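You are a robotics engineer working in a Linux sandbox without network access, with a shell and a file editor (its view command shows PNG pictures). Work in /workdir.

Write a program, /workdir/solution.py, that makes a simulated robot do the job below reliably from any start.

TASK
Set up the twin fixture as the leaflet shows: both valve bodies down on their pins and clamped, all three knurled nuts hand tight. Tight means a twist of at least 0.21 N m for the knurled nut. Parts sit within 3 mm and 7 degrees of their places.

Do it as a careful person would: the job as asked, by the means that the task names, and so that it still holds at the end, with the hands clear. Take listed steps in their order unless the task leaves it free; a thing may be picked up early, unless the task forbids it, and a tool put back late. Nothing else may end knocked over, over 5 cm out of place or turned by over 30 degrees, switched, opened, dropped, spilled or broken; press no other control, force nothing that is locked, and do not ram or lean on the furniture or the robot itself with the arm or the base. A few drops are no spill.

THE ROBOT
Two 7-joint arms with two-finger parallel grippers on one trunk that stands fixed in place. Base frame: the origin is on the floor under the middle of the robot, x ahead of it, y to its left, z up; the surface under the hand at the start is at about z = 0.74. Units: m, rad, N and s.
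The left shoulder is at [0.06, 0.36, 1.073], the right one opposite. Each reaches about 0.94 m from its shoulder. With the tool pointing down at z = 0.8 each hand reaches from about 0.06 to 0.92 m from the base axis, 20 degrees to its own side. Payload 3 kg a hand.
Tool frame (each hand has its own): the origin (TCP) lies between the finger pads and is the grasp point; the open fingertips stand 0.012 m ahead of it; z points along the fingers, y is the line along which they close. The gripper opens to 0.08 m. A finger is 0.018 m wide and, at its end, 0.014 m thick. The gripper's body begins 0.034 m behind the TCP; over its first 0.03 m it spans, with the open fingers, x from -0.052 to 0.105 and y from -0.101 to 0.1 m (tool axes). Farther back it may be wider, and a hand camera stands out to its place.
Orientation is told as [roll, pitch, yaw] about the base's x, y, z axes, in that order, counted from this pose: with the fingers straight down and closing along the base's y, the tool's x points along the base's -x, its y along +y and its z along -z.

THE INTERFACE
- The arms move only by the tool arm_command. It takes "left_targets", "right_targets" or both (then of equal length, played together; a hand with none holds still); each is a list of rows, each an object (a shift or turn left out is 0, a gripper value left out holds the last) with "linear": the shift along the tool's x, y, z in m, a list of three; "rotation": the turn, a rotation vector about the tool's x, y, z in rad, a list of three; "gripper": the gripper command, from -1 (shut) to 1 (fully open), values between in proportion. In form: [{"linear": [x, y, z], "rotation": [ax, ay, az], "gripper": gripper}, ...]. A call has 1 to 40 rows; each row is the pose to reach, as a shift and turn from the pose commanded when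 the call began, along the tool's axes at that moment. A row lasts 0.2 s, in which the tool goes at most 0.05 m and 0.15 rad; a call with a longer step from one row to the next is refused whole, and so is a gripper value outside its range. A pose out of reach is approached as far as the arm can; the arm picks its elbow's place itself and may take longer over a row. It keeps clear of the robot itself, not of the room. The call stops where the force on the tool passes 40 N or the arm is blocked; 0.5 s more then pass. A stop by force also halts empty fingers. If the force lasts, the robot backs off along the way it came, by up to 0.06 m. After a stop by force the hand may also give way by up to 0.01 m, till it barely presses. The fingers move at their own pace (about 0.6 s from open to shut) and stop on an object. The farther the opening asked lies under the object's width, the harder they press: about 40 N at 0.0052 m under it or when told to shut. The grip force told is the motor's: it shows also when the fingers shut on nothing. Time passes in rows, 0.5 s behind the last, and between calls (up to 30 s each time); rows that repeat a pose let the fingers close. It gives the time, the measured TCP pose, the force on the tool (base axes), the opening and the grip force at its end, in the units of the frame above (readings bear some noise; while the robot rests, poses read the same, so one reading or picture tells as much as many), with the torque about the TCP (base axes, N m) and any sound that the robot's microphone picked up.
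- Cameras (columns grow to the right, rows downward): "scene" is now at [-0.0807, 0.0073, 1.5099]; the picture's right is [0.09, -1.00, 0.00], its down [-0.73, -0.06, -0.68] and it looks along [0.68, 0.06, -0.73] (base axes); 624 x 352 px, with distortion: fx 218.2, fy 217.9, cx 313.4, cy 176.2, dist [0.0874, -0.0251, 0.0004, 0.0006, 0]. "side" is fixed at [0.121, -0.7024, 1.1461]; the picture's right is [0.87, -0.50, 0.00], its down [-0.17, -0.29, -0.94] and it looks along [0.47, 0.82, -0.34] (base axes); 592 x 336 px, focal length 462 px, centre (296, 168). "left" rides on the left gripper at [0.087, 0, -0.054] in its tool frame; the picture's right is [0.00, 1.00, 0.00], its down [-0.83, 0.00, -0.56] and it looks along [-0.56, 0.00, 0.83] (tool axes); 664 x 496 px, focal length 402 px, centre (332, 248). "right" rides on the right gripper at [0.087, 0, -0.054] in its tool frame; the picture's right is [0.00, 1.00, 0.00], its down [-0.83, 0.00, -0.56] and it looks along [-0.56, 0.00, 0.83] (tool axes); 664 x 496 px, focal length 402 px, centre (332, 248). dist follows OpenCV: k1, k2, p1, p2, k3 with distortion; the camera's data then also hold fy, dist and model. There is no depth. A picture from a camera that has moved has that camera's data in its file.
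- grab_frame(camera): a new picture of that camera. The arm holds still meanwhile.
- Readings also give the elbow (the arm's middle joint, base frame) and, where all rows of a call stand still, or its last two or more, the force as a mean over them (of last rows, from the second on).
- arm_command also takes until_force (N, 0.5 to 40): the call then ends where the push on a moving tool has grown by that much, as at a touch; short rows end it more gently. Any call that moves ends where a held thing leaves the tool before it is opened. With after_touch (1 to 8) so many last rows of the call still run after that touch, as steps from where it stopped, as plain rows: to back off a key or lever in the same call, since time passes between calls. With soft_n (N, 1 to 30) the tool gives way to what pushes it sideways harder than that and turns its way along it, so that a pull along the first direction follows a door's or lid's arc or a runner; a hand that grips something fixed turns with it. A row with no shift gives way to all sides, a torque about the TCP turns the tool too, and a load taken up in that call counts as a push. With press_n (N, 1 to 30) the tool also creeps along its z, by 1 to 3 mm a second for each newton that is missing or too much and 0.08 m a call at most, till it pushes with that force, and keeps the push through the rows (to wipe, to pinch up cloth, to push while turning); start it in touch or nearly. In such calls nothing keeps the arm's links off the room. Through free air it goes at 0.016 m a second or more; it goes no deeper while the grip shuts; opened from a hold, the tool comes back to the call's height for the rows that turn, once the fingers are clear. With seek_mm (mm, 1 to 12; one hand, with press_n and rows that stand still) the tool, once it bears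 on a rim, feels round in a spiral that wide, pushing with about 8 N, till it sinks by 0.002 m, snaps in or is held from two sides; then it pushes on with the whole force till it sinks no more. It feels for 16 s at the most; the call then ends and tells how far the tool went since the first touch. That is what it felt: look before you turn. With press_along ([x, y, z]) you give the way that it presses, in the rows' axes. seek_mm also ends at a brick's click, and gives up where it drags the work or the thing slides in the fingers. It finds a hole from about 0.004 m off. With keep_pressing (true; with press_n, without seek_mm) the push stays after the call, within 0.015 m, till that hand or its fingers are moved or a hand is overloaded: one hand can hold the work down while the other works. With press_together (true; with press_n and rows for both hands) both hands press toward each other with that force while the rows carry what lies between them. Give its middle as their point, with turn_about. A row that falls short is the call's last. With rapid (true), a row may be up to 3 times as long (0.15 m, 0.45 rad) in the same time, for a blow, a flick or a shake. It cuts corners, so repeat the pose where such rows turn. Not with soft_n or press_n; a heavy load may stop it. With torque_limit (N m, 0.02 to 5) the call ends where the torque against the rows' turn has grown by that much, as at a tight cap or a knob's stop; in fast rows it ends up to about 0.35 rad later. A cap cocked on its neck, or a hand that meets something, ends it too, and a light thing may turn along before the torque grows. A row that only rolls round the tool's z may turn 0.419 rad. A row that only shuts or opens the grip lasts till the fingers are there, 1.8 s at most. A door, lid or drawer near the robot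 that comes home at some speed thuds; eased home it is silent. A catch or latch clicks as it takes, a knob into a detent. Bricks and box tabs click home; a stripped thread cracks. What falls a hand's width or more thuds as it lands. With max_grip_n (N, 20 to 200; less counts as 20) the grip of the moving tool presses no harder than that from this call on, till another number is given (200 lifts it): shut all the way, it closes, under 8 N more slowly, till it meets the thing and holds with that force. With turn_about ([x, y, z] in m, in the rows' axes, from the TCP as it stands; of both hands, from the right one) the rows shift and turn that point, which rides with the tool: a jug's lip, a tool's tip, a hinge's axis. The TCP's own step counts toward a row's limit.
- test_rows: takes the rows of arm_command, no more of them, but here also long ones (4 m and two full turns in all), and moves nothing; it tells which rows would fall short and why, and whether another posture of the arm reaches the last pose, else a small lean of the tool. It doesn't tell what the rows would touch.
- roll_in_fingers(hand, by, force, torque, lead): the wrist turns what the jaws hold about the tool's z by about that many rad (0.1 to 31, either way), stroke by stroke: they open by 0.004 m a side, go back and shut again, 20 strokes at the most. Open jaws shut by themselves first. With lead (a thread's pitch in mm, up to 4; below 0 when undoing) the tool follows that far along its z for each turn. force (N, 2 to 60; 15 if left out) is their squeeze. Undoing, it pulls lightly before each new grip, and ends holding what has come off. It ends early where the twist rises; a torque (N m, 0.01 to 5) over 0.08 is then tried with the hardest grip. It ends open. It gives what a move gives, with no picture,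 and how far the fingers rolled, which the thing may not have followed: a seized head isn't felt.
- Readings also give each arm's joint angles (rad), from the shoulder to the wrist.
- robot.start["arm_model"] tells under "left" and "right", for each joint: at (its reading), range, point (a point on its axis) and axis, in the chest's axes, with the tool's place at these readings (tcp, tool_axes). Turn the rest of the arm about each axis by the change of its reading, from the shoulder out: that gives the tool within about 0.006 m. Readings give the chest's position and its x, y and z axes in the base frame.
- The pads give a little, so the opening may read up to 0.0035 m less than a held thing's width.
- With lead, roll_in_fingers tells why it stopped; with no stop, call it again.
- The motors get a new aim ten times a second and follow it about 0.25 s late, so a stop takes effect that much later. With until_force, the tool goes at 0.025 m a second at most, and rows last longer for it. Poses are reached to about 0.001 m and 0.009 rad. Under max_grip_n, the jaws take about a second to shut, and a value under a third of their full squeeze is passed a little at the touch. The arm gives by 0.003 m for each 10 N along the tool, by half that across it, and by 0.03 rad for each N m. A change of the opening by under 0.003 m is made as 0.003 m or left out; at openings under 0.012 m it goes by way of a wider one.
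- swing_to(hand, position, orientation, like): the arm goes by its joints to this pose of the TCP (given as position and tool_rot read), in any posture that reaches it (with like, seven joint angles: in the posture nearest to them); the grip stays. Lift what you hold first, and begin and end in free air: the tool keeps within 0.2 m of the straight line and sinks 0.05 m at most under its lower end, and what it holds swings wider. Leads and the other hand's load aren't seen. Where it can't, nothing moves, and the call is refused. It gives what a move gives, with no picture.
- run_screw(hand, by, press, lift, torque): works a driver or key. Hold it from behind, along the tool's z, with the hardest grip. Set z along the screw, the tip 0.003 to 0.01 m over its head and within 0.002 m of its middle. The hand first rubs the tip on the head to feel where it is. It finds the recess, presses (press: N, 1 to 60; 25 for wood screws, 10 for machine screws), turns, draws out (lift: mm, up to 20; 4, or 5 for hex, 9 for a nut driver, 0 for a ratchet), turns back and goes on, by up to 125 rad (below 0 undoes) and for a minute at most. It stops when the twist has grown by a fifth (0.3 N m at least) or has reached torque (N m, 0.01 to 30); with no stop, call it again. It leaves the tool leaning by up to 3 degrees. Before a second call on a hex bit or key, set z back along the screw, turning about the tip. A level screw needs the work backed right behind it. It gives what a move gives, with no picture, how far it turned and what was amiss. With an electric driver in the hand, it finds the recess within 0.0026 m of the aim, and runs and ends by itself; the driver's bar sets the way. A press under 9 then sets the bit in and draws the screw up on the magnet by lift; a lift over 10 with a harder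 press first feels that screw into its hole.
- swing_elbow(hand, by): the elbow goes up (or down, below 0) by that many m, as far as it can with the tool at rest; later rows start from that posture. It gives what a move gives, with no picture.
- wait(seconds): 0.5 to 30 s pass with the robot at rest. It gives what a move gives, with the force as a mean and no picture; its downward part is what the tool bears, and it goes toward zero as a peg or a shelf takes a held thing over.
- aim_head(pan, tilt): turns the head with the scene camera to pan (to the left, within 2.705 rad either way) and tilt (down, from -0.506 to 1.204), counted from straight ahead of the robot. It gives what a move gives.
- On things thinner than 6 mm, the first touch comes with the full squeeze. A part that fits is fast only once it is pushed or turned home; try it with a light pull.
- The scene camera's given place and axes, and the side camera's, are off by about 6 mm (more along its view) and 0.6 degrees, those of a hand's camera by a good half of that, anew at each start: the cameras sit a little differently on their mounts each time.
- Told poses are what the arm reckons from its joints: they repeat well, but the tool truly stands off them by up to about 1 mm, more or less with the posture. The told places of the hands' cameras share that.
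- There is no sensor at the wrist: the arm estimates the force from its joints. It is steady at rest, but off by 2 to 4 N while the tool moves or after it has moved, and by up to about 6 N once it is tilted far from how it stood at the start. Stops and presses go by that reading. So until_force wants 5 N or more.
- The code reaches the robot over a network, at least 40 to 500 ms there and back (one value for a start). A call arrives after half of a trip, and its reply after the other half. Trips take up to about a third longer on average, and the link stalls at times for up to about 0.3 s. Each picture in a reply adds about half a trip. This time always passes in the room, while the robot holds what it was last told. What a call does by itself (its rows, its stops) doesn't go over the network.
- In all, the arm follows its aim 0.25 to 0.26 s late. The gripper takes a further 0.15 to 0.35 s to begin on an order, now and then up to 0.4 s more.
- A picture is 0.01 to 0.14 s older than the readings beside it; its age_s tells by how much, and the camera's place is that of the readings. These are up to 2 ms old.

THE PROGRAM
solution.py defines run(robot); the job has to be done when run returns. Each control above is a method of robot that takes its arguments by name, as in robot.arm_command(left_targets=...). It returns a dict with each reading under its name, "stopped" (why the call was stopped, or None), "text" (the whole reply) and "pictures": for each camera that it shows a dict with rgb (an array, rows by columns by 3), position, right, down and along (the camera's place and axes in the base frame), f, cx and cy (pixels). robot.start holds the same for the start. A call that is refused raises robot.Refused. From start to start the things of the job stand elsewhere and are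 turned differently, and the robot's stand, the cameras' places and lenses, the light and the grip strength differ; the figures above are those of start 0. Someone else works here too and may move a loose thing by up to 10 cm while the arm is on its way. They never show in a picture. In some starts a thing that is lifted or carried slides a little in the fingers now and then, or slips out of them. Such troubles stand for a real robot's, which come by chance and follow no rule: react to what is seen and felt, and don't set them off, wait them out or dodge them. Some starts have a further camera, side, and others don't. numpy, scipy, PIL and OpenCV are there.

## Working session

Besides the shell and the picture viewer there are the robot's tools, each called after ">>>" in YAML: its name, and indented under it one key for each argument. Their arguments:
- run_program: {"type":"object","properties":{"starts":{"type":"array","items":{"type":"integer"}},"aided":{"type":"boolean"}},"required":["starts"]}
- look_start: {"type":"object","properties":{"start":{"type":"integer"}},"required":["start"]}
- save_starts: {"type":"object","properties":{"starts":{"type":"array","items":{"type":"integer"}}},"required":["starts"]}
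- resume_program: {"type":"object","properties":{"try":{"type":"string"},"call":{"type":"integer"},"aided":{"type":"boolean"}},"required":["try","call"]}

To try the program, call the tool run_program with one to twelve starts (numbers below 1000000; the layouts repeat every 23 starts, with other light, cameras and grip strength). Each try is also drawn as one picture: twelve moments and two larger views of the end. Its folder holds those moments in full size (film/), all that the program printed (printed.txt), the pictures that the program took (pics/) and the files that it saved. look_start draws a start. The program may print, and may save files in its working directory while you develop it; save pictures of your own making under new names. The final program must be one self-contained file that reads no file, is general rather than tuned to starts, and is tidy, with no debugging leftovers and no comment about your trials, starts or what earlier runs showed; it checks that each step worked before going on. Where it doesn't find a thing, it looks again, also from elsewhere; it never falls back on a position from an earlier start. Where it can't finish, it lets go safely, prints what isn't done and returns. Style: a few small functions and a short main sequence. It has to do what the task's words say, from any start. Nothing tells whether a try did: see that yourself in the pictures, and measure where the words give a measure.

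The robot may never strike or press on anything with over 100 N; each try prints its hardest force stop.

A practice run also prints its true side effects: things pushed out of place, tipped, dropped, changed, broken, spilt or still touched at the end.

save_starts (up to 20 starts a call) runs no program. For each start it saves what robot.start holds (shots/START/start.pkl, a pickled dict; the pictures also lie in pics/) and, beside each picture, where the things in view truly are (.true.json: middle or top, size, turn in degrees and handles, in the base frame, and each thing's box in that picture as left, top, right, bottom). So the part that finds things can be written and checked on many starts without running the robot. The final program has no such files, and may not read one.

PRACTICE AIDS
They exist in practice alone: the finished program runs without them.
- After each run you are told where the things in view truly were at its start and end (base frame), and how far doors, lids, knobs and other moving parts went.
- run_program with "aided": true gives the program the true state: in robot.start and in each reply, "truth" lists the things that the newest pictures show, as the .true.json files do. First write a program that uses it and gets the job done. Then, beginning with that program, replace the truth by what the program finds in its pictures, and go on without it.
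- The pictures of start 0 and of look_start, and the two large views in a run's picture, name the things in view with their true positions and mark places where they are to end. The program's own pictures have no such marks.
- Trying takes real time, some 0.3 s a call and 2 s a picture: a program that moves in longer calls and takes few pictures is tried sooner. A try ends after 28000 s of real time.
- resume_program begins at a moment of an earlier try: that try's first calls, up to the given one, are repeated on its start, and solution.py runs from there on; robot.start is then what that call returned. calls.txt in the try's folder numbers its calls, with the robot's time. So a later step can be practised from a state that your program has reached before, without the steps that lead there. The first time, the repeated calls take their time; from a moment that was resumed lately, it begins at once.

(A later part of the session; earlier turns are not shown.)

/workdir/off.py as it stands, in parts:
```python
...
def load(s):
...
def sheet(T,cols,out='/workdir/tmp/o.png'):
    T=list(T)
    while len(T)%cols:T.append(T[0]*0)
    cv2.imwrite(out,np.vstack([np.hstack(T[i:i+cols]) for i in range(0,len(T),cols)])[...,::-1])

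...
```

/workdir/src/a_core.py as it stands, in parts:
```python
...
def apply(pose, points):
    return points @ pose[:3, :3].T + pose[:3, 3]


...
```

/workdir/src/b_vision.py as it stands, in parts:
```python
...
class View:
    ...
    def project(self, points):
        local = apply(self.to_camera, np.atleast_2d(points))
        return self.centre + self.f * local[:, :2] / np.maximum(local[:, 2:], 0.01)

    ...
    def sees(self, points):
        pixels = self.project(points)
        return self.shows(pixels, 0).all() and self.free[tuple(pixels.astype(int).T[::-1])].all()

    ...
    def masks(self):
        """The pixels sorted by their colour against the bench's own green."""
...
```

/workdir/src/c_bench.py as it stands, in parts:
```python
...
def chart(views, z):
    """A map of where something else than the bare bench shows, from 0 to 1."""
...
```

```bash
cd /workdir; cat src/c_bench.py src/d_arm.py; cat dev/spy.py dev/exp1.py; cat off.py t7.py build.sh
```

```text
# ---------------------------------------------------------------- the bench

CELL, CORNER, CELLS = 2 * MM, np.array([0.1, -0.9]), (540, 940)
LEVELS = np.array([0, 12, 20.5]) * MM               # of the tops that a part can lie on, above the bench
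WORK_AREA = apply(shift(x=0.055), block(600, 1320, -20, -20))


def cells(points):
    index = np.clip(np.round((points[..., :2] - CORNER) / CELL).astype(int), 0, np.array(CELLS) - 1)
    return index[..., 0], index[..., 1]


def relief(solids):
    """A map of the solids' heights."""
    heights = np.zeros(CELLS, np.float32)
    for solid in sorted(solids, key=lambda solid: solid[:, 2].max()):
        paint(heights, ((solid[:, :2] - CORNER) / CELL)[:, ::-1], solid[:, 2].max())
    return heights


def chart(views, z):
    """A map of where something else than the bare bench shows, from 0 to 1."""
    grid = np.c_[CORNER + CELL * np.indices(CELLS).reshape(2, -1).T, np.full(np.prod(CELLS), z)]
    seen, bare = np.zeros((2, *CELLS), np.float32)
    for view in views:
        pixels = view.project(grid).astype(np.float32).reshape(*CELLS, 2)
        seen += cv2.remap(view.free, pixels, None, cv2.INTER_NEAREST)
        bare += cv2.remap(view.masks['bench'], pixels, None, cv2.INTER_NEAREST)
    return np.clip(1.5 - 3 * bare / np.maximum(seen, 1), 0, 1)


def find_rectangle(covered, area, depth, width, yaws, z):
    """The pose of the patch in the area that is most like a rectangle with bare bench round it."""
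    reach = int(np.hypot(depth, width) * MM / CELL / 2) + 12
    best = (0.0, None)
    for yaw in yaws:
        inner, outer = np.zeros((2, 2 * reach + 1, 2 * reach + 1), np.float32)
        for mask, rim in ((inner, 0), (outer, 24)):
            paint(mask, apply(turn(z=yaw), block(depth + rim, width + rim, 0, 0))[:, 1::-1] / CELL + reach)
        likeness = cv2.filter2D(covered, -1, inner / inner.sum() - (outer - inner) / (outer - inner).sum()) * area
        point = CORNER + CELL * np.array(np.unravel_index(likeness.argmax(), CELLS))
        best = max(best, (likeness.max(), shift(*point, z) @ turn(z=yaw)), key=lambda entry: entry[0])
    return [best[1]] if best[0] > 0.4 else []


class Bench:
    """What stands where: the fixture, the leaflet, the parts, and the heights of all else."""

    def __init__(self, fixture, views):
        self.fixture, self.z = fixture, fixture[2, 3] - 20 * MM
        self.area = relief([apply(fixture, WORK_AREA)]) > 0
        self.loose, self.placed = [], []
        plate = relief(Part(PLATE, fixture).solids[:1])
        covered = chart(views, self.z) * (plate == 0)
        leaflets = find_rectangle(covered, self.area, 191, 425, np.radians(range(-25, 26)), self.z)
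        boards = find_rectangle(covered, self.area, 50, 184, np.radians(range(-90, 90, 2)), self.z)
        self.leaflet = [apply(pose, solid) for pose in leaflets for solid in LEAFLET]
        known = np.maximum(plate, relief(self.leaflet + [apply(pose, solid) for pose in boards for solid in BOARD]))
        self.ground = np.maximum(known, self.z)
        self.notice(views, (PIN, BODY, POST, BRIDGE, STRAP, NUT))
        self.loose += [Part(WASHER, pose @ shift(0, y * MM, LEVELS[-1]), 0.3) for pose in boards for y in PEGS]
        explained = cv2.dilate(np.maximum(known, relief(self.solids())), disc(9)) > 0
        clutter = cv2.morphologyEx(((covered > 0.5) & ~explained).astype(np.uint8), cv2.MORPH_OPEN, disc(11))
        self.ground = np.maximum(self.ground, cv2.dilate(clutter, disc(3)) * np.float32(self.z + LEVELS[-1]))

    def solids(self, without=None):
        return [solid for part in [Part(PLATE, self.fixture)] + self.loose + self.placed if part is not without for solid in part.solids]

    def heights(self, without=None):
        """The map of all heights, once with a tight and once with a roomy margin."""
        heights = np.maximum(self.ground, relief(self.solids(without)))
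        return cv2.dilate(heights, disc(3)), cv2.dilate(heights, disc(11))

    def bears(self, points):
        """Whether a part can lie at these points."""
        return self.area[cells(points)] & (abs(self.ground[cells(points)] - points[..., 2]) < 2 * MM)

    def wanted(self, kind):
        return sum(step[0] is kind for step in STEPS) - sum(part.kind is kind for part in self.placed)

    def of(self, kind):
        return [part for part in self.loose if part.kind is kind]

    def sightings(self, view, kinds, expected=()):
        """The loose parts that one picture may show."""
        ground = view.free & (1 - view.cover(self.leaflet + [solid for part in self.placed for solid in part.solids]))
        marks = spots(view, (0.5, 0.65, 0.8))
        marks = marks[map_coordinates(ground, marks.T[::-1], order=0) > 0]
        tried = [sighting(view, kind, pose) for kind, z in product(kinds, self.z + LEVELS)
                 for pose in guesses(view, kind, marks, ground, z, self.bears)]
        tried += [sighting(view, part.kind, part.pose) for part in expected]
        return [part for part in tried if part.score > 0.45]

    def notice(self, views, kinds, expected=()):
        """Brings the list of loose parts up to date with these pictures; gives the parts found."""
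        found = vote(views, [self.sightings(view, kinds, expected) for view in views])
        for part in found:
            same = [other for other in self.of(part.kind) if other.distance(part) < 15 * MM]
            if same or part.score > 0.65 or len(self.of(part.kind)) < self.wanted(part.kind):
                self.loose = [other for other in self.loose if other not in same] + [part]
        return found


# ---------------------------------------------------------------- the arms

OPEN = 80 * MM


def between(start, end, step):
    """The poses that lead from one pose to another, in steps that a row allows."""
    way, spin = end[:3, 3] - start[:3, 3], rotvec(inv(start) @ end)
    count = int(max(np.linalg.norm(way) / step, np.linalg.norm(spin) / 0.14)) + 1
    return [shift(*way * i / count) @ start @ turn(*spin * i / count) for i in range(1, count + 1)]


class Hand:
    """An arm with its gripper and camera."""

    def __init__(self, robot, name):
        self.robot, self.name, self.side = robot, name, 1 if name == 'left' else -1
        self.shoulder = np.array([0.06, 0.36 * self.side, 1.073])
        self.mount, self.bias = np.zeros(6), np.eye(4)
        self.note(robot.start)

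    def note(self, reply):
        """Takes in the readings of a reply and hands it on."""
        position, angles, self.width, force = (reply[f'{self.name}_{key}'] for key in ('position', 'tool_rot', 'width', 'force'))
        self.reading = shift(*position) @ turn(*Rotation.from_euler('xyz', angles).as_rotvec()) @ DOWN
        self.pose, self.force = self.reading @ self.bias, np.array(force)
        return reply

    def rows(self, poses, opening=None):
        steps = [inv(self.pose) @ pose for pose in poses]
        grip = {} if opening is None else {'gripper': float(np.clip(2 * opening / OPEN - 1, -1, 1))}
        return [{'linear': step[:3, 3].tolist(), 'rotation': rotvec(step).tolist(), **grip} for step in steps]

    def play(self, poses, opening=None, **options):
        """Plays a row for each pose; gives the reason if the arm was stopped."""
        for first in range(0, len(poses), 40):
            rows = {f'{self.name}_targets': self.rows(poses[first:first + 40], opening)}
            stopped = self.note(self.robot.arm_command(**rows, **options))['stopped']
            if stopped:
                return stopped

    def move(self, *waypoints, step=0.045, opening=None, **options):
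        poses = [self.pose]
        for waypoint in waypoints:
            poses += between(poses[-1], waypoint, step)
        return self.play(poses[1:] + poses[-1:], opening, **options)

    def grip(self, opening, **options):
        self.play([self.pose], opening, **options)

    def look(self):
        view = View(self.robot.grab_frame(camera=self.name)['pictures'][self.name], self.mount, self.width)
        self.pose, self.bias = view.tool, inv(self.reading) @ view.tool
        return view


# ---- DEV ONLY
import pickle, time
np.set_printoptions(suppress=True, linewidth=200, precision=2)
class Spy:
    def __init__(s, robot, loud=False):
        s.r = robot; s.start = robot.start; s.Refused = robot.Refused; s.n = 0; s.loud = loud; s.log = []
    def __getattr__(s, name):
        def f(**kw):
            s.n += 1
            o = getattr(s.r, name)(**kw)
            s.last = o
            opts = {k: (len(v) if k.endswith('targets') else v) for k, v in kw.items()}
            s.log.append((s.n, name, opts, o['text']))
            if s.loud and name != 'grab_frame':
                h = 'left' if 'left_targets' in kw or kw.get('hand') == 'left' else 'right'
                if h + '_position' in o:
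                    print(f'#{s.n}', name, opts, 't', o.get('clock'), np.array(o[h + '_position']) * 1000, 'F', o[h + '_force'], 'w', o[h + '_width'], o[h + '_finger_force'], o['stopped'] or '')
                else: print(f'#{s.n}', name, o['text'])
            return o
        return f
    def dump(s):
        open('texts.txt', 'w').write('\n'.join(f'#{n} {name} {o}\n{t}' for n, name, o, t in s.log))
def six(p): return np.r_[p[:3, 3] * 1000, np.degrees(rotvec(p))]

def stretch(hand, pose):
    z = pose[:3, 2]; v = hand.shoulder - (pose[:3, 3] - 0.207 * z); a = v @ z
    return np.hypot(a, np.linalg.norm(v - a * z) - 0.088)
def calib(h, c):
    V = []
    for d, pit, yaw in ((0.26, -0.35, 0), (0.26, 0.05, 0.8), (0.27, 0.3, -0.3), (0.27, 0.05, -1.5)):
        p = tool_pose(c + [0, 0.03 * h.side, 0], yaw * h.side, pit) @ inv(CAMERA @ shift(z=d)) @ turn(*rotvec(CAMERA))
        while stretch(h, p) > 0.69:
            v = h.shoulder - p[:3, 3]; v[2] = 0; p = shift(*0.005 * v / np.linalg.norm(v)) @ p
        h.move(p); V.append(h.look())
    h.mount, h.plate = solve_mount(V, max((find_plate(v, 0.76) for v in V), key=lambda e: e[1])[0])
    print(h.name, 'mount', (h.mount).tolist(), 'plate', h.plate.tolist())
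def up(p, z): return shift(z=z) @ p
def transfer(h, kind, pose, target, gz, yaw, width, depth, tyaw=None, release=True):
    at = lambda P, y: tool_pose(P[:3, 3] + [0, 0, gz], y)
    hi = lambda p: shift(z=0.93 - p[2, 3]) @ p
    h.move(hi(h.pose), hi(at(pose, yaw)), up(at(pose, yaw), 0.06), opening=width + 0.024)
    v = h.look(); p2, sc = fit([v], kind, pose, reaches=(12, 8, 5, 3, 2))
    print(kind.name, 'refit', six(inv(pose) @ p2), sc)
    yaw += heading(p2[:3, 0]) - heading(pose[:3, 0]) if kind.symmetry else 0
    pose = p2
    g = at(pose, yaw)
    h.move(up(g, 0.03)); h.move(g, step=0.005, until_force=8)
    h.grip(0, max_grip_n=40)
    held = inv(g) @ pose
    h.move(up(h.pose, 0.04), step=0.015)
    if kind.symmetry: T = target @ inv(held)
    else: T = at(target, tyaw)
    if kind is STRAP: print('tool x', T[:3, 0])
    if kind.symmetry == 2 and T[0, 0] * 0 + (T[:3, 0] @ [0, h.side, 0]) < 0: target = target @ turn(z=np.pi); T = target @ inv(held)
    h.move(hi(h.pose), hi(T), up(T, depth + 0.015))
    v = h.look()
    p3, sc = fit([v], kind, v.tool @ held, (0.002, 0.002, 0.002, 0.03, 0.03, 0.03), v.tool, reaches=(10, 6, 3, 2))
    print('  in hand', six(inv(v.tool @ held) @ p3), sc)
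    pl, sc = fit([v], PLATE, h.plate, (0.002, 0.002, 0.0005, 0, 0, 0.005))
    print('  plate', six(inv(h.plate) @ pl), sc)
    h.move(up(T, depth + 0.003)); 
    h.move(up(T, -0.003), step=0.002, until_force=8)
    print('  ended', (h.pose[:3, 3] - T[:3, 3]) * 1000)
    h.look()
    if release:
        h.grip(width + 0.012)
        h.move(up(T, 0.06), step=0.02)
        v = h.look(); p4, sc = fit([v], kind, target, (0.002, 0.002, 0.002, 0.03, 0.03, 0.03))
        print('  placed', six(inv(target) @ p4), sc)
def run(robot):
    robot = Spy(robot, True)
    try:
        L, R = Hand(robot, 'left'), Hand(robot, 'right')
        D = np.radians
        R.mount = np.array([-0.001027802834423383, 0.0011008942039184464, -0.0015634971599898869, 0.00375944608407745, 0.002201572828234319, -0.0008495506162687644]); R.plate = shift(0.64, 0.1, 0.76)
        R.move(tool_pose((0.58, -0.05, 0.95), 0.5)); v = R.look()
        transfer(R, BRIDGE, shift(0.827, -0.228, 0.74) @ turn(z=D(97)), R.plate @ shift(0, 0, 25 * MM) @ turn(z=QUARTER), 0.018, D(97), 0.026, 0.031)
        transfer(R, STRAP, shift(0.498, -0.101, 0.74) @ turn(z=D(-109)), R.plate @ shift(0, -0.111, 30 * MM) @ turn(z=QUARTER), 0.014, D(-109), 0.026, 0.026)
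        transfer(R, WASHER, shift(0.695, -0.198, 0.761), R.plate @ shift(0, 0, 42 * MM), 0.012, 0.3, 0.023, 0.014, QUARTER)
        transfer(R, NUT, shift(0.483, -0.243, 0.74), R.plate @ shift(0, 0, 55 * MM), 0.018, 0, 0.030, 0.002, QUARTER, release=False)
        for i in range(3):
            o = R.note(robot.roll_in_fingers(hand='right', by=31, torque=0.3, lead=1.25)); print({k: v for k, v in o.items() if not k.startswith(('left', 'chest', 'head', 'text'))}); R.look()
    finally:
        robot.dump()
import pickle,glob,time,json,sys,os
for f in sorted(glob.glob('/workdir/src/[a-e]_*.py')): exec(compile(open(f).read(),f,'exec'))
np.set_printoptions(suppress=True,linewidth=170,precision=2)
def truth(s):
    T={}
    for c in ('scene','left','right','side'):
        for t in json.load(open(f'/workdir/shots/{s%23}/pics/000_{c}.true.json'))['things']:T[tuple(t['centre'])]=t
    return list(T.values())
def load(s):
    cache=f'/workdir/tmp/cal2_{s}.pkl'
    L=pickle.load(open(sorted(glob.glob(f'/workdir/runs/*_start{s}/log.pkl'))[0],'rb'))
    V=[View(p,0.08) for n,t,o,p in L]
    for v,(n,t,o,p) in zip(V,L):v.arm=n;v.tag=t;v.raw=p['rgb']
    if not os.path.exists(cache):
        plate=max((find_plate(v,0.76) for v in V[:8]),key=lambda e:e[1])[0]
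        pickle.dump({n:solve_mount([v for v in V if v.arm==n],plate) for n in('left','right')},open(cache,'wb'))
    cal=pickle.load(open(cache,'rb'))
    for v in V:v.correct(cal[v.arm][0],cal['left'][1]@inv(cal[v.arm][1]))
    return V,cal
def tile(view,kind,pose,size=220,raw=None,text=''):
    pts,_=outline(view,kind,pose);u=view.project(pts);a=view.project(apply(pose,kind.points));c=(a.max(0)+a.min(0))/2;h=np.ptp(a,axis=0).max()/2+10;k=size/(2*h)
    M=np.array([[-k,0,size/2+k*c[0]],[0,-k,size/2+k*c[1]]]);im=cv2.warpAffine(np.ascontiguousarray(view.raw if raw is None else raw),M,(size,size),flags=cv2.INTER_CUBIC)
    hid=hidden(view,pts,pad_boxes(view.width))
    for q,h in zip(u@M[:,:2].T+M[:,2],hid):cv2.circle(im,tuple(q.round().astype(int)),1,(255,255,0) if h else (255,0,255),-1)
    cv2.putText(im,text,(3,14),0,0.45,(255,255,0),1)
    return im
def sheet(T,cols,out='/workdir/tmp/o.png'):
    T=list(T)
    while len(T)%cols:T.append(T[0]*0)
    cv2.imwrite(out,np.vstack([np.hstack(T[i:i+cols]) for i in range(0,len(T),cols)])[...,::-1])

def pic(path):
    d=json.load(open(path[:-4]+'.json'));d['rgb']=cv2.imread(path)[...,::-1].copy();return d
def view_of(path,mount=np.eye(4),width=0.08,base=np.eye(4)):
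    p=pic(path);v=View(p,width);v.correct(mount,base);v.raw=p['rgb'];return v
from off import *
K={'locating pin':PIN,'heel post':POST,'valve body':BODY,'strap clamp':STRAP,'bridge clamp':BRIDGE,'thick washer':WASHER,'knurled nut':NUT}
def draw(B,w=640):
    h=B.heights()[0]-B.z;im=cv2.applyColorMap((np.sqrt(np.clip(h/.27,0,1))*255).astype(np.uint8),cv2.COLORMAP_JET)[::-1,::-1,::-1]
    return cv2.resize(np.ascontiguousarray(im),(w,w*CELLS[0]//CELLS[1]),interpolation=cv2.INTER_AREA)
if __name__=='__main__':
  TT=[]
  for s in map(int,sys.argv[2:]):
    V,cal=load(s);plate=cal['left'][1];t0=time.time()
    B=Bench(plate,V);D=B.loose;T=truth(s);print(s,len(D),round(time.time()-t0,1));TT.append(draw(B))
    for t in T:
        c=np.array(t['centre']);m=[p for p in D if norm(p.middle-c)<.015]
        if not m or m[0].kind is not K[t['name']] or (m[0].pose[2,2]>.9)!=(not t['tilt']) or (m[0].score<.55 and m[0].kind is not WASHER) or norm(m[0].middle-c)>.0035 or (m[0].kind.symmetry and m[0].lean(Part(m[0].kind,turn(z=np.radians(t['yaw']))))>.05):
            print('  ',t['name'],t['centre'],[f'{norm(p.middle-c)*1e3:.1f}mm {p.score:.2f}' for p in m])
    for p in D:
        if not any(norm(p.middle-np.array(t['centre']))<.015 for t in T):print('   extra',p.kind.name,p.middle*1e3,round(p.score,2),p.pose[2,2].round())
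  sheet(TT,2,f'tmp/{sys.argv[1]}.png')
#!/bin/bash
# usage: build.sh dev/x.py  (dev build) | build.sh (final)
cd /workdir
if [ -z "$1" ]; then cat src/[a-f]_*.py > solution.py; else cat src/[a-f]_*.py dev/spy.py "$@" > solution.py; fi
python3 -m py_compile solution.py && wc -l solution.py
```

```bash
cd /workdir; cat > t13.py <<'E'
from off import *
TT=[]
for s in map(int,sys.argv[1:]):
    V,cal=load(s)
    for v in V:
        pass
    T=[cv2.resize(v.raw,(332,248)) for v in V]
    M=[cv2.resize(v.raw*(1-v.masks['bench'][...,None]),(332,248)) for v in V]
    idx=[i for i,v in enumerate(V) if 'cal' not in str(v.tag)]
    print([v.tag for v in V])
    TT+= [T[i] for i in (0,1,2,3)]+[M[i] for i in (0,1,2,3)]
sheet(TT,4)
E
python3 t13.py 2 6
```

```text
['survey', 'survey', 'survey', 'survey', 'survey', 'survey', 'survey', 'survey', 'cal', 'cal', 'cal', 'cal', 'cal', 'cal', 'cal', 'cal']
['survey', 'survey', 'survey', 'survey', 'survey', 'survey', 'survey', 'survey', 'cal', 'cal', 'cal', 'cal', 'cal', 'cal', 'cal', 'cal']
```

View /workdir/tmp/o.png

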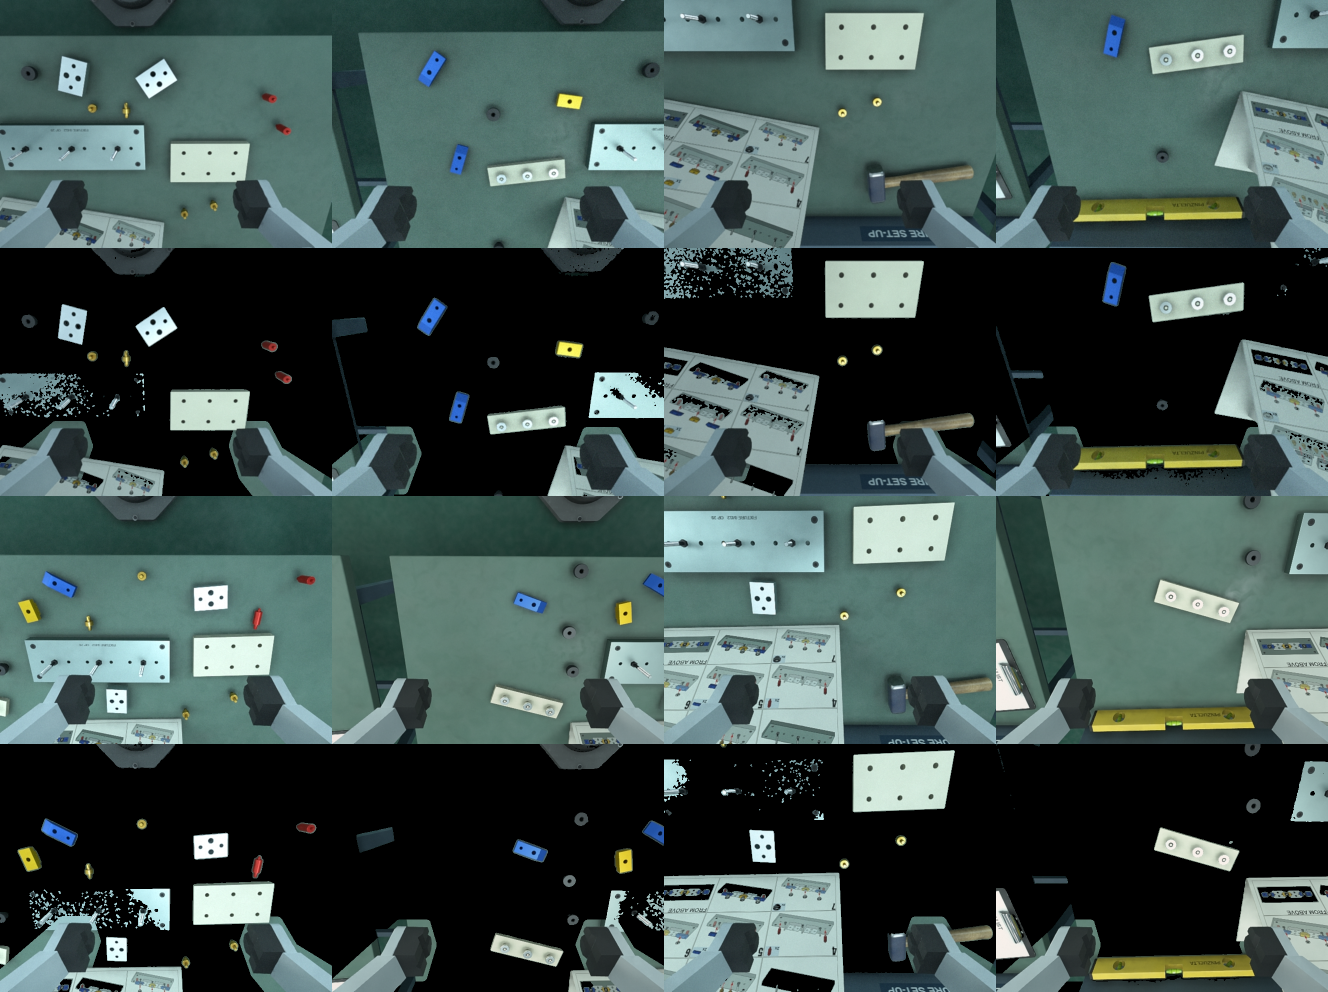

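```bash
cd /workdir; cat > t13.py <<'E'
from off import *
TT=[]
for s in map(int,sys.argv[1:]):
    V,cal=load(s);plate=cal['left'][1]
    c=chart(V,0.74)
    im=np.repeat((c*255).astype(np.uint8)[::-1,::-1,None],3,2)
    TT.append(cv2.resize(im,(640,368),interpolation=cv2.INTER_AREA))
sheet(TT,2)
E
python3 t13.py 2 6 16 17 3 4
```

```text
(no output)
```

View /workdir/tmp/o.png

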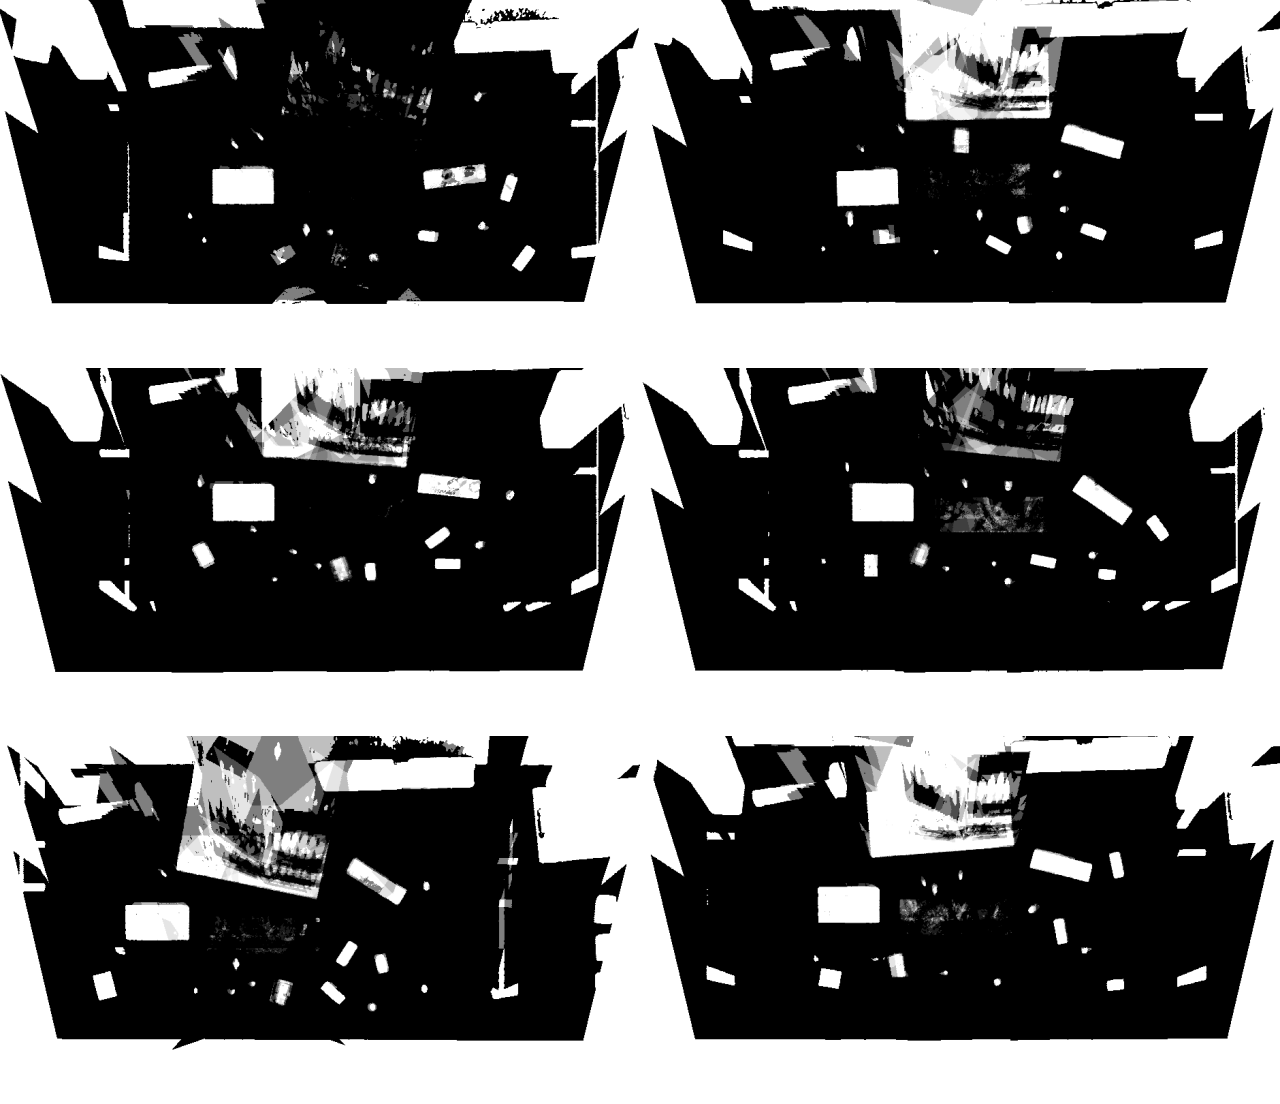

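```bash
cd /workdir; cat > t13.py <<'E'
from off import *
TT=[]
for s in map(int,sys.argv[1:]):
    V,cal=load(s);plate=cal['left'][1]
    for v in V:
        sample = v.rgb[::4, ::4].reshape(-1, 3)
        green = (sample[:, 1] > 1.22 * sample[:, 0]) & (sample[:, 1] > 0.95 * sample[:, 2])
        sample = sample[green] if green.any() else sample
        bench = np.median(sample[sample[:, 1] >= 0.8 * np.percentile(sample[:, 1], 80)], axis=0)
        def at(p):
            u=v.project(np.array(p))[0]
            if not v.sees(np.array(p)):return None
            x,y=u.astype(int);c=np.median(v.rgb[max(y-3,0):y+4,max(x-3,0):x+4].reshape(-1,3),0);return np.round([c[0]/c[1],c[1],c[2]/c[1]],2)
        print(s,v.arm,v.tag,np.round([bench[0]/bench[1],bench[1],bench[2]/bench[1]],2),'plate',at(apply(plate,np.array([.025,.05,0]))),'bench',at(apply(plate,np.array([-.07,.1,-.02]))))
    if s==2:TT+=[cv2.resize(v.raw,(332,248)) for v in V[8:]]+[cv2.resize(v.raw*(1-v.masks['bench'][...,None]),(332,248)) for v in V[8:]]
sheet(TT,4)
E
python3 t13.py 2 17 
```

```text
2 left survey [  0.72 114.62   0.95] plate [  0.79 174.7    1.03] bench [ 0.73 88.82  0.95]
2 right survey [  0.71 115.57   0.95] plate None bench None
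2 left survey [  0.72 106.92   0.95] plate [  0.78 151.6    1.03] bench None
2 right survey [  0.71 110.8    0.95] plate None bench None
2 left survey [  0.72 114.35   0.95] plate None bench None
2 right survey [  0.8  178.74   1.  ] plate [  0.79 215.51   1.  ] bench None
2 left survey [  0.72 106.31   0.95] plate None bench None
2 right survey [  0.72 127.81   0.95] plate [  0.91 253.43   1.  ] bench [  0.72 113.15   0.95]
2 right cal [  0.78 169.27   1.01] plate [  0.78 166.86   1.  ] bench [  0.72 104.22   0.95]
2 right cal [  0.79 197.75   1.02] plate [  0.79 219.24   1.01] bench None
2 right cal [  0.73 139.12   0.95] plate [  0.97 253.34   1.  ] bench [  0.72 114.5    0.95]
2 right cal [  0.76 155.37   1.02] plate [  0.78 177.85   1.01] bench [ 0.72 92.45  0.96]
2 left cal [  0.78 145.72   1.02] plate [  0.78 144.59   1.01] bench [ 0.73 92.9   0.95]
2 left cal [  0.8  182.07   1.02] plate [  0.81 206.69   1.01] bench [ 0.72 79.97  0.95]
2 left cal [  0.8  174.43   1.03] plate [  0.81 215.52   1.01] bench [ 0.73 86.18  0.96]
2 left cal [  0.8  177.84   1.03] plate [  0.8  181.06   1.02] bench [ 0.71 80.22  0.95]
17 left survey [  0.71 142.49   0.97] plate [  0.8  231.35   1.03] bench [  0.7  124.89   0.97]
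17 right survey [  0.7  167.45   0.98] plate [  1.   254.08   1.  ] bench None
17 left survey [  0.7  129.14   0.96] plate [  0.77 192.98   1.05] bench [  0.69 103.28   0.96]
17 right survey [  0.68 140.48   0.97] plate None bench None
17 left survey [  0.7  125.6    0.96] plate None bench None
17 right survey [  0.68 129.39   0.97] plate [  0.95 243.2    1.  ] bench [  0.68 114.68   0.99]
17 left survey [  0.71 139.69   0.97] plate None bench None
17 right survey [  0.69 131.59   0.98] plate [  0.78 221.77   1.03] bench [  0.69 121.04   0.98]
17 right cal [  0.76 188.2    1.03] plate [  0.76 188.04   1.03] bench [  0.69 126.44   0.98]
17 right cal [  0.69 147.3    0.98] plate [  0.84 254.27   1.  ] bench None
17 right cal [  0.69 141.53   0.97] plate [  0.97 253.66   1.  ] bench [  0.69 127.42   0.98]
17 right cal [  0.7  145.49   0.98] plate [  0.76 214.95   1.04] bench [  0.69 116.71   0.98]
17 left cal [  0.77 161.56   1.03] plate [  0.77 157.2    1.03] bench [  0.7  102.32   0.97]
17 left cal [  0.78 216.77   1.04] plate [  0.85 251.46   1.01] bench [  0.7  106.68   0.96]
17 left cal [  0.7  125.1    0.96] plate [  0.78 229.12   1.04] bench [  0.71 109.26   0.98]
17 left cal [  0.73 137.63   0.98] plate [  0.75 151.88   1.05] bench [  0.69 100.5    0.96]
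```

View /workdir/tmp/o.png

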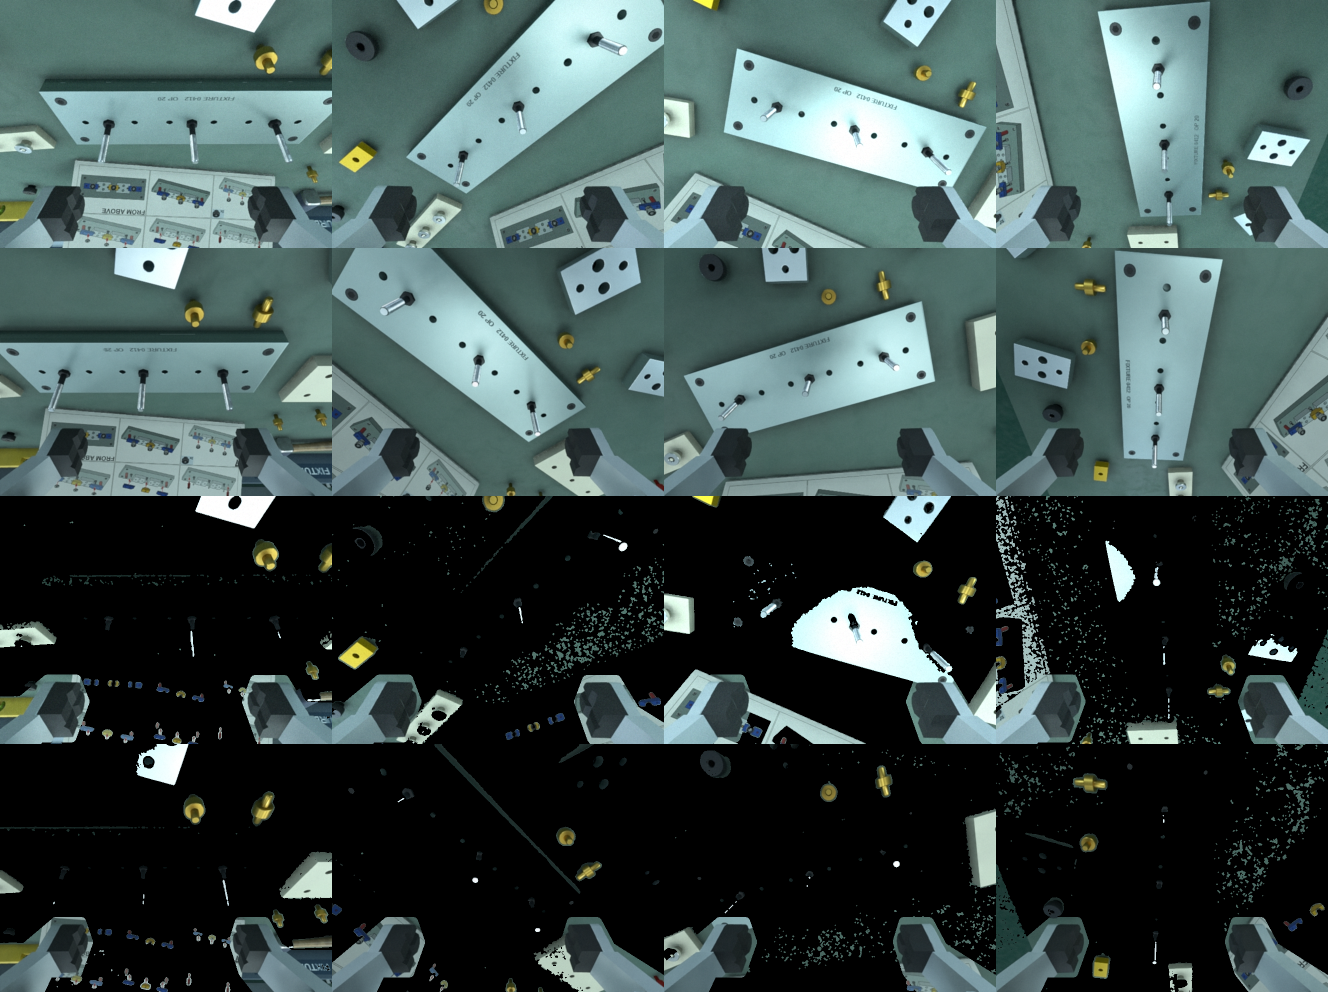

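```bash
cd /workdir; python3 - <<'E'
import pickle,numpy as np
s=pickle.load(open('shots/0/start.pkl','rb'))
print(s.keys())
import pprint;pprint.pprint(s['arm_model'],width=200)
E
head -c 2500 runs/008_start0/texts.txt; ls runs/008_start0; cat t11.py | head -60; cat t12.py | head -40
```

```text
dict_keys(['stopped', 'text', 'clock', 'left_position', 'left_tool_rot', 'left_force', 'left_wrist_torque', 'left_width', 'left_finger_force', 'left_joint angles', 'left_elbow', 'right_position', 'right_tool_rot', 'right_force', 'right_wrist_torque', 'right_width', 'right_finger_force', 'right_joint angles', 'right_elbow', 'chest position', 'chest axes', 'head pan, tilt', 'pictures', 'arm_model'])
{'left': {'at': [0.27175, -0.24574, 0.12898, 2.37557, 0.037, 1.00967, 0.37734],
          'axis': [[0.0, 0.0, -1.0], [0.2684, 0.9633, 0.0], [0.2344, -0.0653, -0.9699], [0.3864, 0.9218, 0.0313], [-0.7873, 0.312, 0.5317], [0.3684, 0.9297, 0.0], [-0.0004, 0.0001, 1.0]],
          'point': [[0.06, 0.36, 0.0], [0.06, 0.36, 0.0], [-0.0141, 0.3806, 0.3065], [0.0595, 0.3491, 0.3264], [0.4015, 0.2103, 0.192], [0.4015, 0.2103, 0.192], [0.4833, 0.1779, 0.0851]],
          'range': [[-2.86234, 2.86234], [-1.72788, 1.72788], [-2.86234, 2.86234], [0.10472, 3.03687], [-2.86234, 2.86234], [-0.57596, 3.12414], [-3.64774, 2.07694]],
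          'slides': [False, False, False, False, False, False, False],
          'tcp': [0.4834, 0.1779, -0.0149],
          'tool_axes': [[-1.0, 0.0001, -0.0004], [0.0001, 1.0, -0.0001], [0.0004, -0.0001, -1.0]]},
 'right': {'at': [0.32795, -0.15882, 0.09791, 2.40227, 0.0199, 0.89815, 0.4126],
           'axis': [[0.0, 0.0, 1.0], [-0.3221, 0.9467, 0.0], [-0.1497, -0.0509, 0.9874], [-0.412, 0.9111, -0.0155], [0.7162, 0.3133, -0.6236], [-0.4007, 0.9162, 0.0001], [-0.0007, -0.0002, -1.0]],
           'point': [[0.06, -0.36, 0.0], [0.06, -0.36, 0.0], [0.0127, -0.3761, 0.312], [0.0868, -0.3423, 0.325], [0.4083, -0.1999, 0.15], [0.4083, -0.1999, 0.15], [0.4889, -0.1647, 0.043]],
           'range': [[-2.86234, 2.86234], [-1.72788, 1.72788], [-2.86234, 2.86234], [0.10472, 3.03687], [-2.86234, 2.86234], [-0.57596, 3.12414], [-3.64774, 2.07694]],
           'slides': [False, False, False, False, False, False, False],
           'tcp': [0.4888, -0.1647, -0.057],
           'tool_axes': [[-1.0, 0.0003, 0.0007], [0.0003, 1.0, -0.0002], [-0.0007, -0.0002, -1.0]]}}
#1 arm_command {'right_targets': 8}
clock: 2.2
left_position: [0.4835, 0.1778, 1.0581]
left_tool_rot: [0.0, 0.0, 0.0]
left_force: [0.1, 0.4, -0.5]
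left_wrist_torque: [0.12, 0.18, -0.05]
left_width: 0.0799
left_finger_force: 0.1
left_joint angles: [0.272, -0.246, 0.129, 2.375, 0.037, 1.011, 0.377]
left_elbow: [0.0599, 0.3492, 1.3992]
right_position: [0.3993, -0.4199, 1.0797]
right_tool_rot: [0.002, 0.0, 0.0]
right_force: [0.7, 0.8, -1.0]
right_wrist_torque: [0.05, 0.11, 0.0]
right_width: 0.0799
right_finger_force: 0.1
right_joint angles: [0.066, -0.667, -0.22, 2.656, -0.147, 1.145, -0.045]
right_elbow: [-0.0711, -0.3869, 1.3711]
right joints allow a turn about the tool's z of: [3.142, -4.363]
chest position: [-0.0, 0.0, 1.073]
chest axes: [[1.0, -0.0001, 0.0], [0.0001, 1.0, 0.0], [0.0, 0.0, 1.0]]
head pan, tilt: [0.087, 0.822]
#2 arm_command {'left_targets': 5}
clock: 3.8
left_position: [0.58, 0.1653, 0.9175]
left_tool_rot: [0.002, -0.349, 0.0]
left_force: [-0.8, 1.2, 1.2]
left_wrist_torque: [0.03, 0.18, -0.37]
left_width: 0.0799
left_finger_force: 0.0
left_joint angles: [0.244, 0.176, 0.084, 2.398, -0.497, 0.267, 0.787]
left_elbow: [0.1899, 0.3199, 1.3701]
right_position: [0.3996, -0.4198, 1.0798]
right_tool_rot: [0.0, 0.0, 0.0]
right_force: [-0.1, -1.4, -0.9]
right_wrist_torque: [0.25, -0.01, 0.07]
right_width: 0.0799
right_finger_force: 0.1
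right_joint angles: [0.066, -0.667, -0.218, 2.656, -0.148, 1.145, -0.044]
right_elbow: [-0.07, -0.3872, 1.371]
left joints allow a turn about the tool's z of: [4.887, -2.443]
chest position: [-0.0, 0.0, 1.073]
chest axes: [[1.0, -0.0001, 0.0], [0.0001, 1.0, 0.0], [0.0, 0.0, 1.0]]
head pan, tilt: [0.087, 0.822]
#3 grab_frame {'camera': 'left'}
taken
#4 arm_command {'left_targets': 8}
clock: 6.1
left_position: [0.6127, 0.1589, 0.9259]
left_tool_rot: [-0.002, 0.049, 0.801]
left_force: [-1.5, 1.5, -0.6]
left_wrist_torque: [-0.12, 0.1, 0.0]
left_width: 0.0799
left_finger_force: 0.1
left_joint angles: [0.215, 0.312, 0.129, 2.049, 0.009, 0.803, 1.133]
left_elbow: [0.2292, 0.3121, 1.349]
right_position: [0.3996, -0.4197, 1.0798]
right_tool_rot: [0.0, 0.0, 0.0]
right_force: [-0.6, -1.3, -1.0]
right_wrist_torque: [0.24, -0.05, 0.04]
right_width: 0.0799
right_finger_force: 0.1
right_joint angles: [0.066, -0.667, -0.218, 2.655, -0.148, 1.145, -0.044]
right_elbow: [-0.07, -0.3872, 1.371]
left joints allow a turn about the tool's z of: [5.411, -1.047]
chest position: [-0.0, 0.0, 1.073]
chest axes: [[1.0, 0.0, 0.0], [0.0, 1.0, 0.0],calls.txt
film
film.png
pics
printed.txt
solution.py
texts.txt
from off import *
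T=[]
for s in (2,3,6,16):
    V,cal=load(s)
    w=[t for t in truth(s) if t['name']=='thick washer'][0];pose=shift(*w['centre'][:2],.761);n=0
    for v in V:
        if v.sees(apply(pose,WASHER.points)) and n<5:
            n+=1;sp=dark_spots(v,.8);d=norm(sp-v.project(apply(pose,np.array([0,0,.004]))),axis=1)
            g=shift(*v.on_level(sp[d.argmin()],.7645)[0,:2],.7605) if d.min()<6 else pose
            p,sc=fit([v],WASHER,g,reaches=(2.5,2));T.append(tile(v,WASHER,p,190,text=f'{d.min():.1f} {sc:.2f}'))
    T+=[T[0]*0]*(5-n)
    w=[t for t in truth(s) if t['tilt'] and 'pin' in t['name']];n=0
    if w:
      pose=resting(PIN,ON_END,(*w[0]['centre'][:2],.74))
      for v in V:
        if v.sees(apply(pose,PIN.points)) and n<5:
            n+=1;p,sc=fit([v],PIN,pose);T.append(tile(v,PIN,p,190,text=f'{sc:.2f} {colour_match(v,Part(PIN,p)):.2f}'))
    T+=[T[0]*0]*(5-n)
sheet(T,10)
import off
from off import *
K={'locating pin':PIN,'heel post':POST,'strap clamp':STRAP,'bridge clamp':BRIDGE,'knurled nut':NUT}
data=[]
for s in (2,3,4,6,12,16):
    V,cal=load(s)
    for t in truth(s):
        if t['name'] in K:
            k=K[t['name']];pose=resting(k,ON_END if t['tilt'] else turn(z=np.radians(t['yaw'])),(*t['centre'][:2],.74))
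            data.append((k,t['tilt'],pose,[v for v in V if v.sees(apply(pose,k.points))][:6]))
for lw,cw in ((1,0),(1,20),(0.5,20),(0.25,20),(0.1,20)):
    off.LW={c:lw for c in('yellow','red','blue','dark')};off.CW={c:cw for c in('yellow','red','blue','dark')}
    R={}
    for k,tl,pose,Vs in data:
        F=[fit([v],k,pose) for v in Vs];P=np.array([apply(p,k.middle) for p,_ in F])
        R.setdefault(k.name[:4]+('L' if tl else ''),[]).extend([(sc,d) for (_,sc),d in zip(F,norm(P-np.median(P,0),axis=1)*1e3)])
    print(lw,cw,{k:(np.percentile(np.array(r)[:,0],[15,50]).round(2).tolist(),float(np.mean(np.array(r)[:,1]).round(2))) for k,r in R.items()})
```

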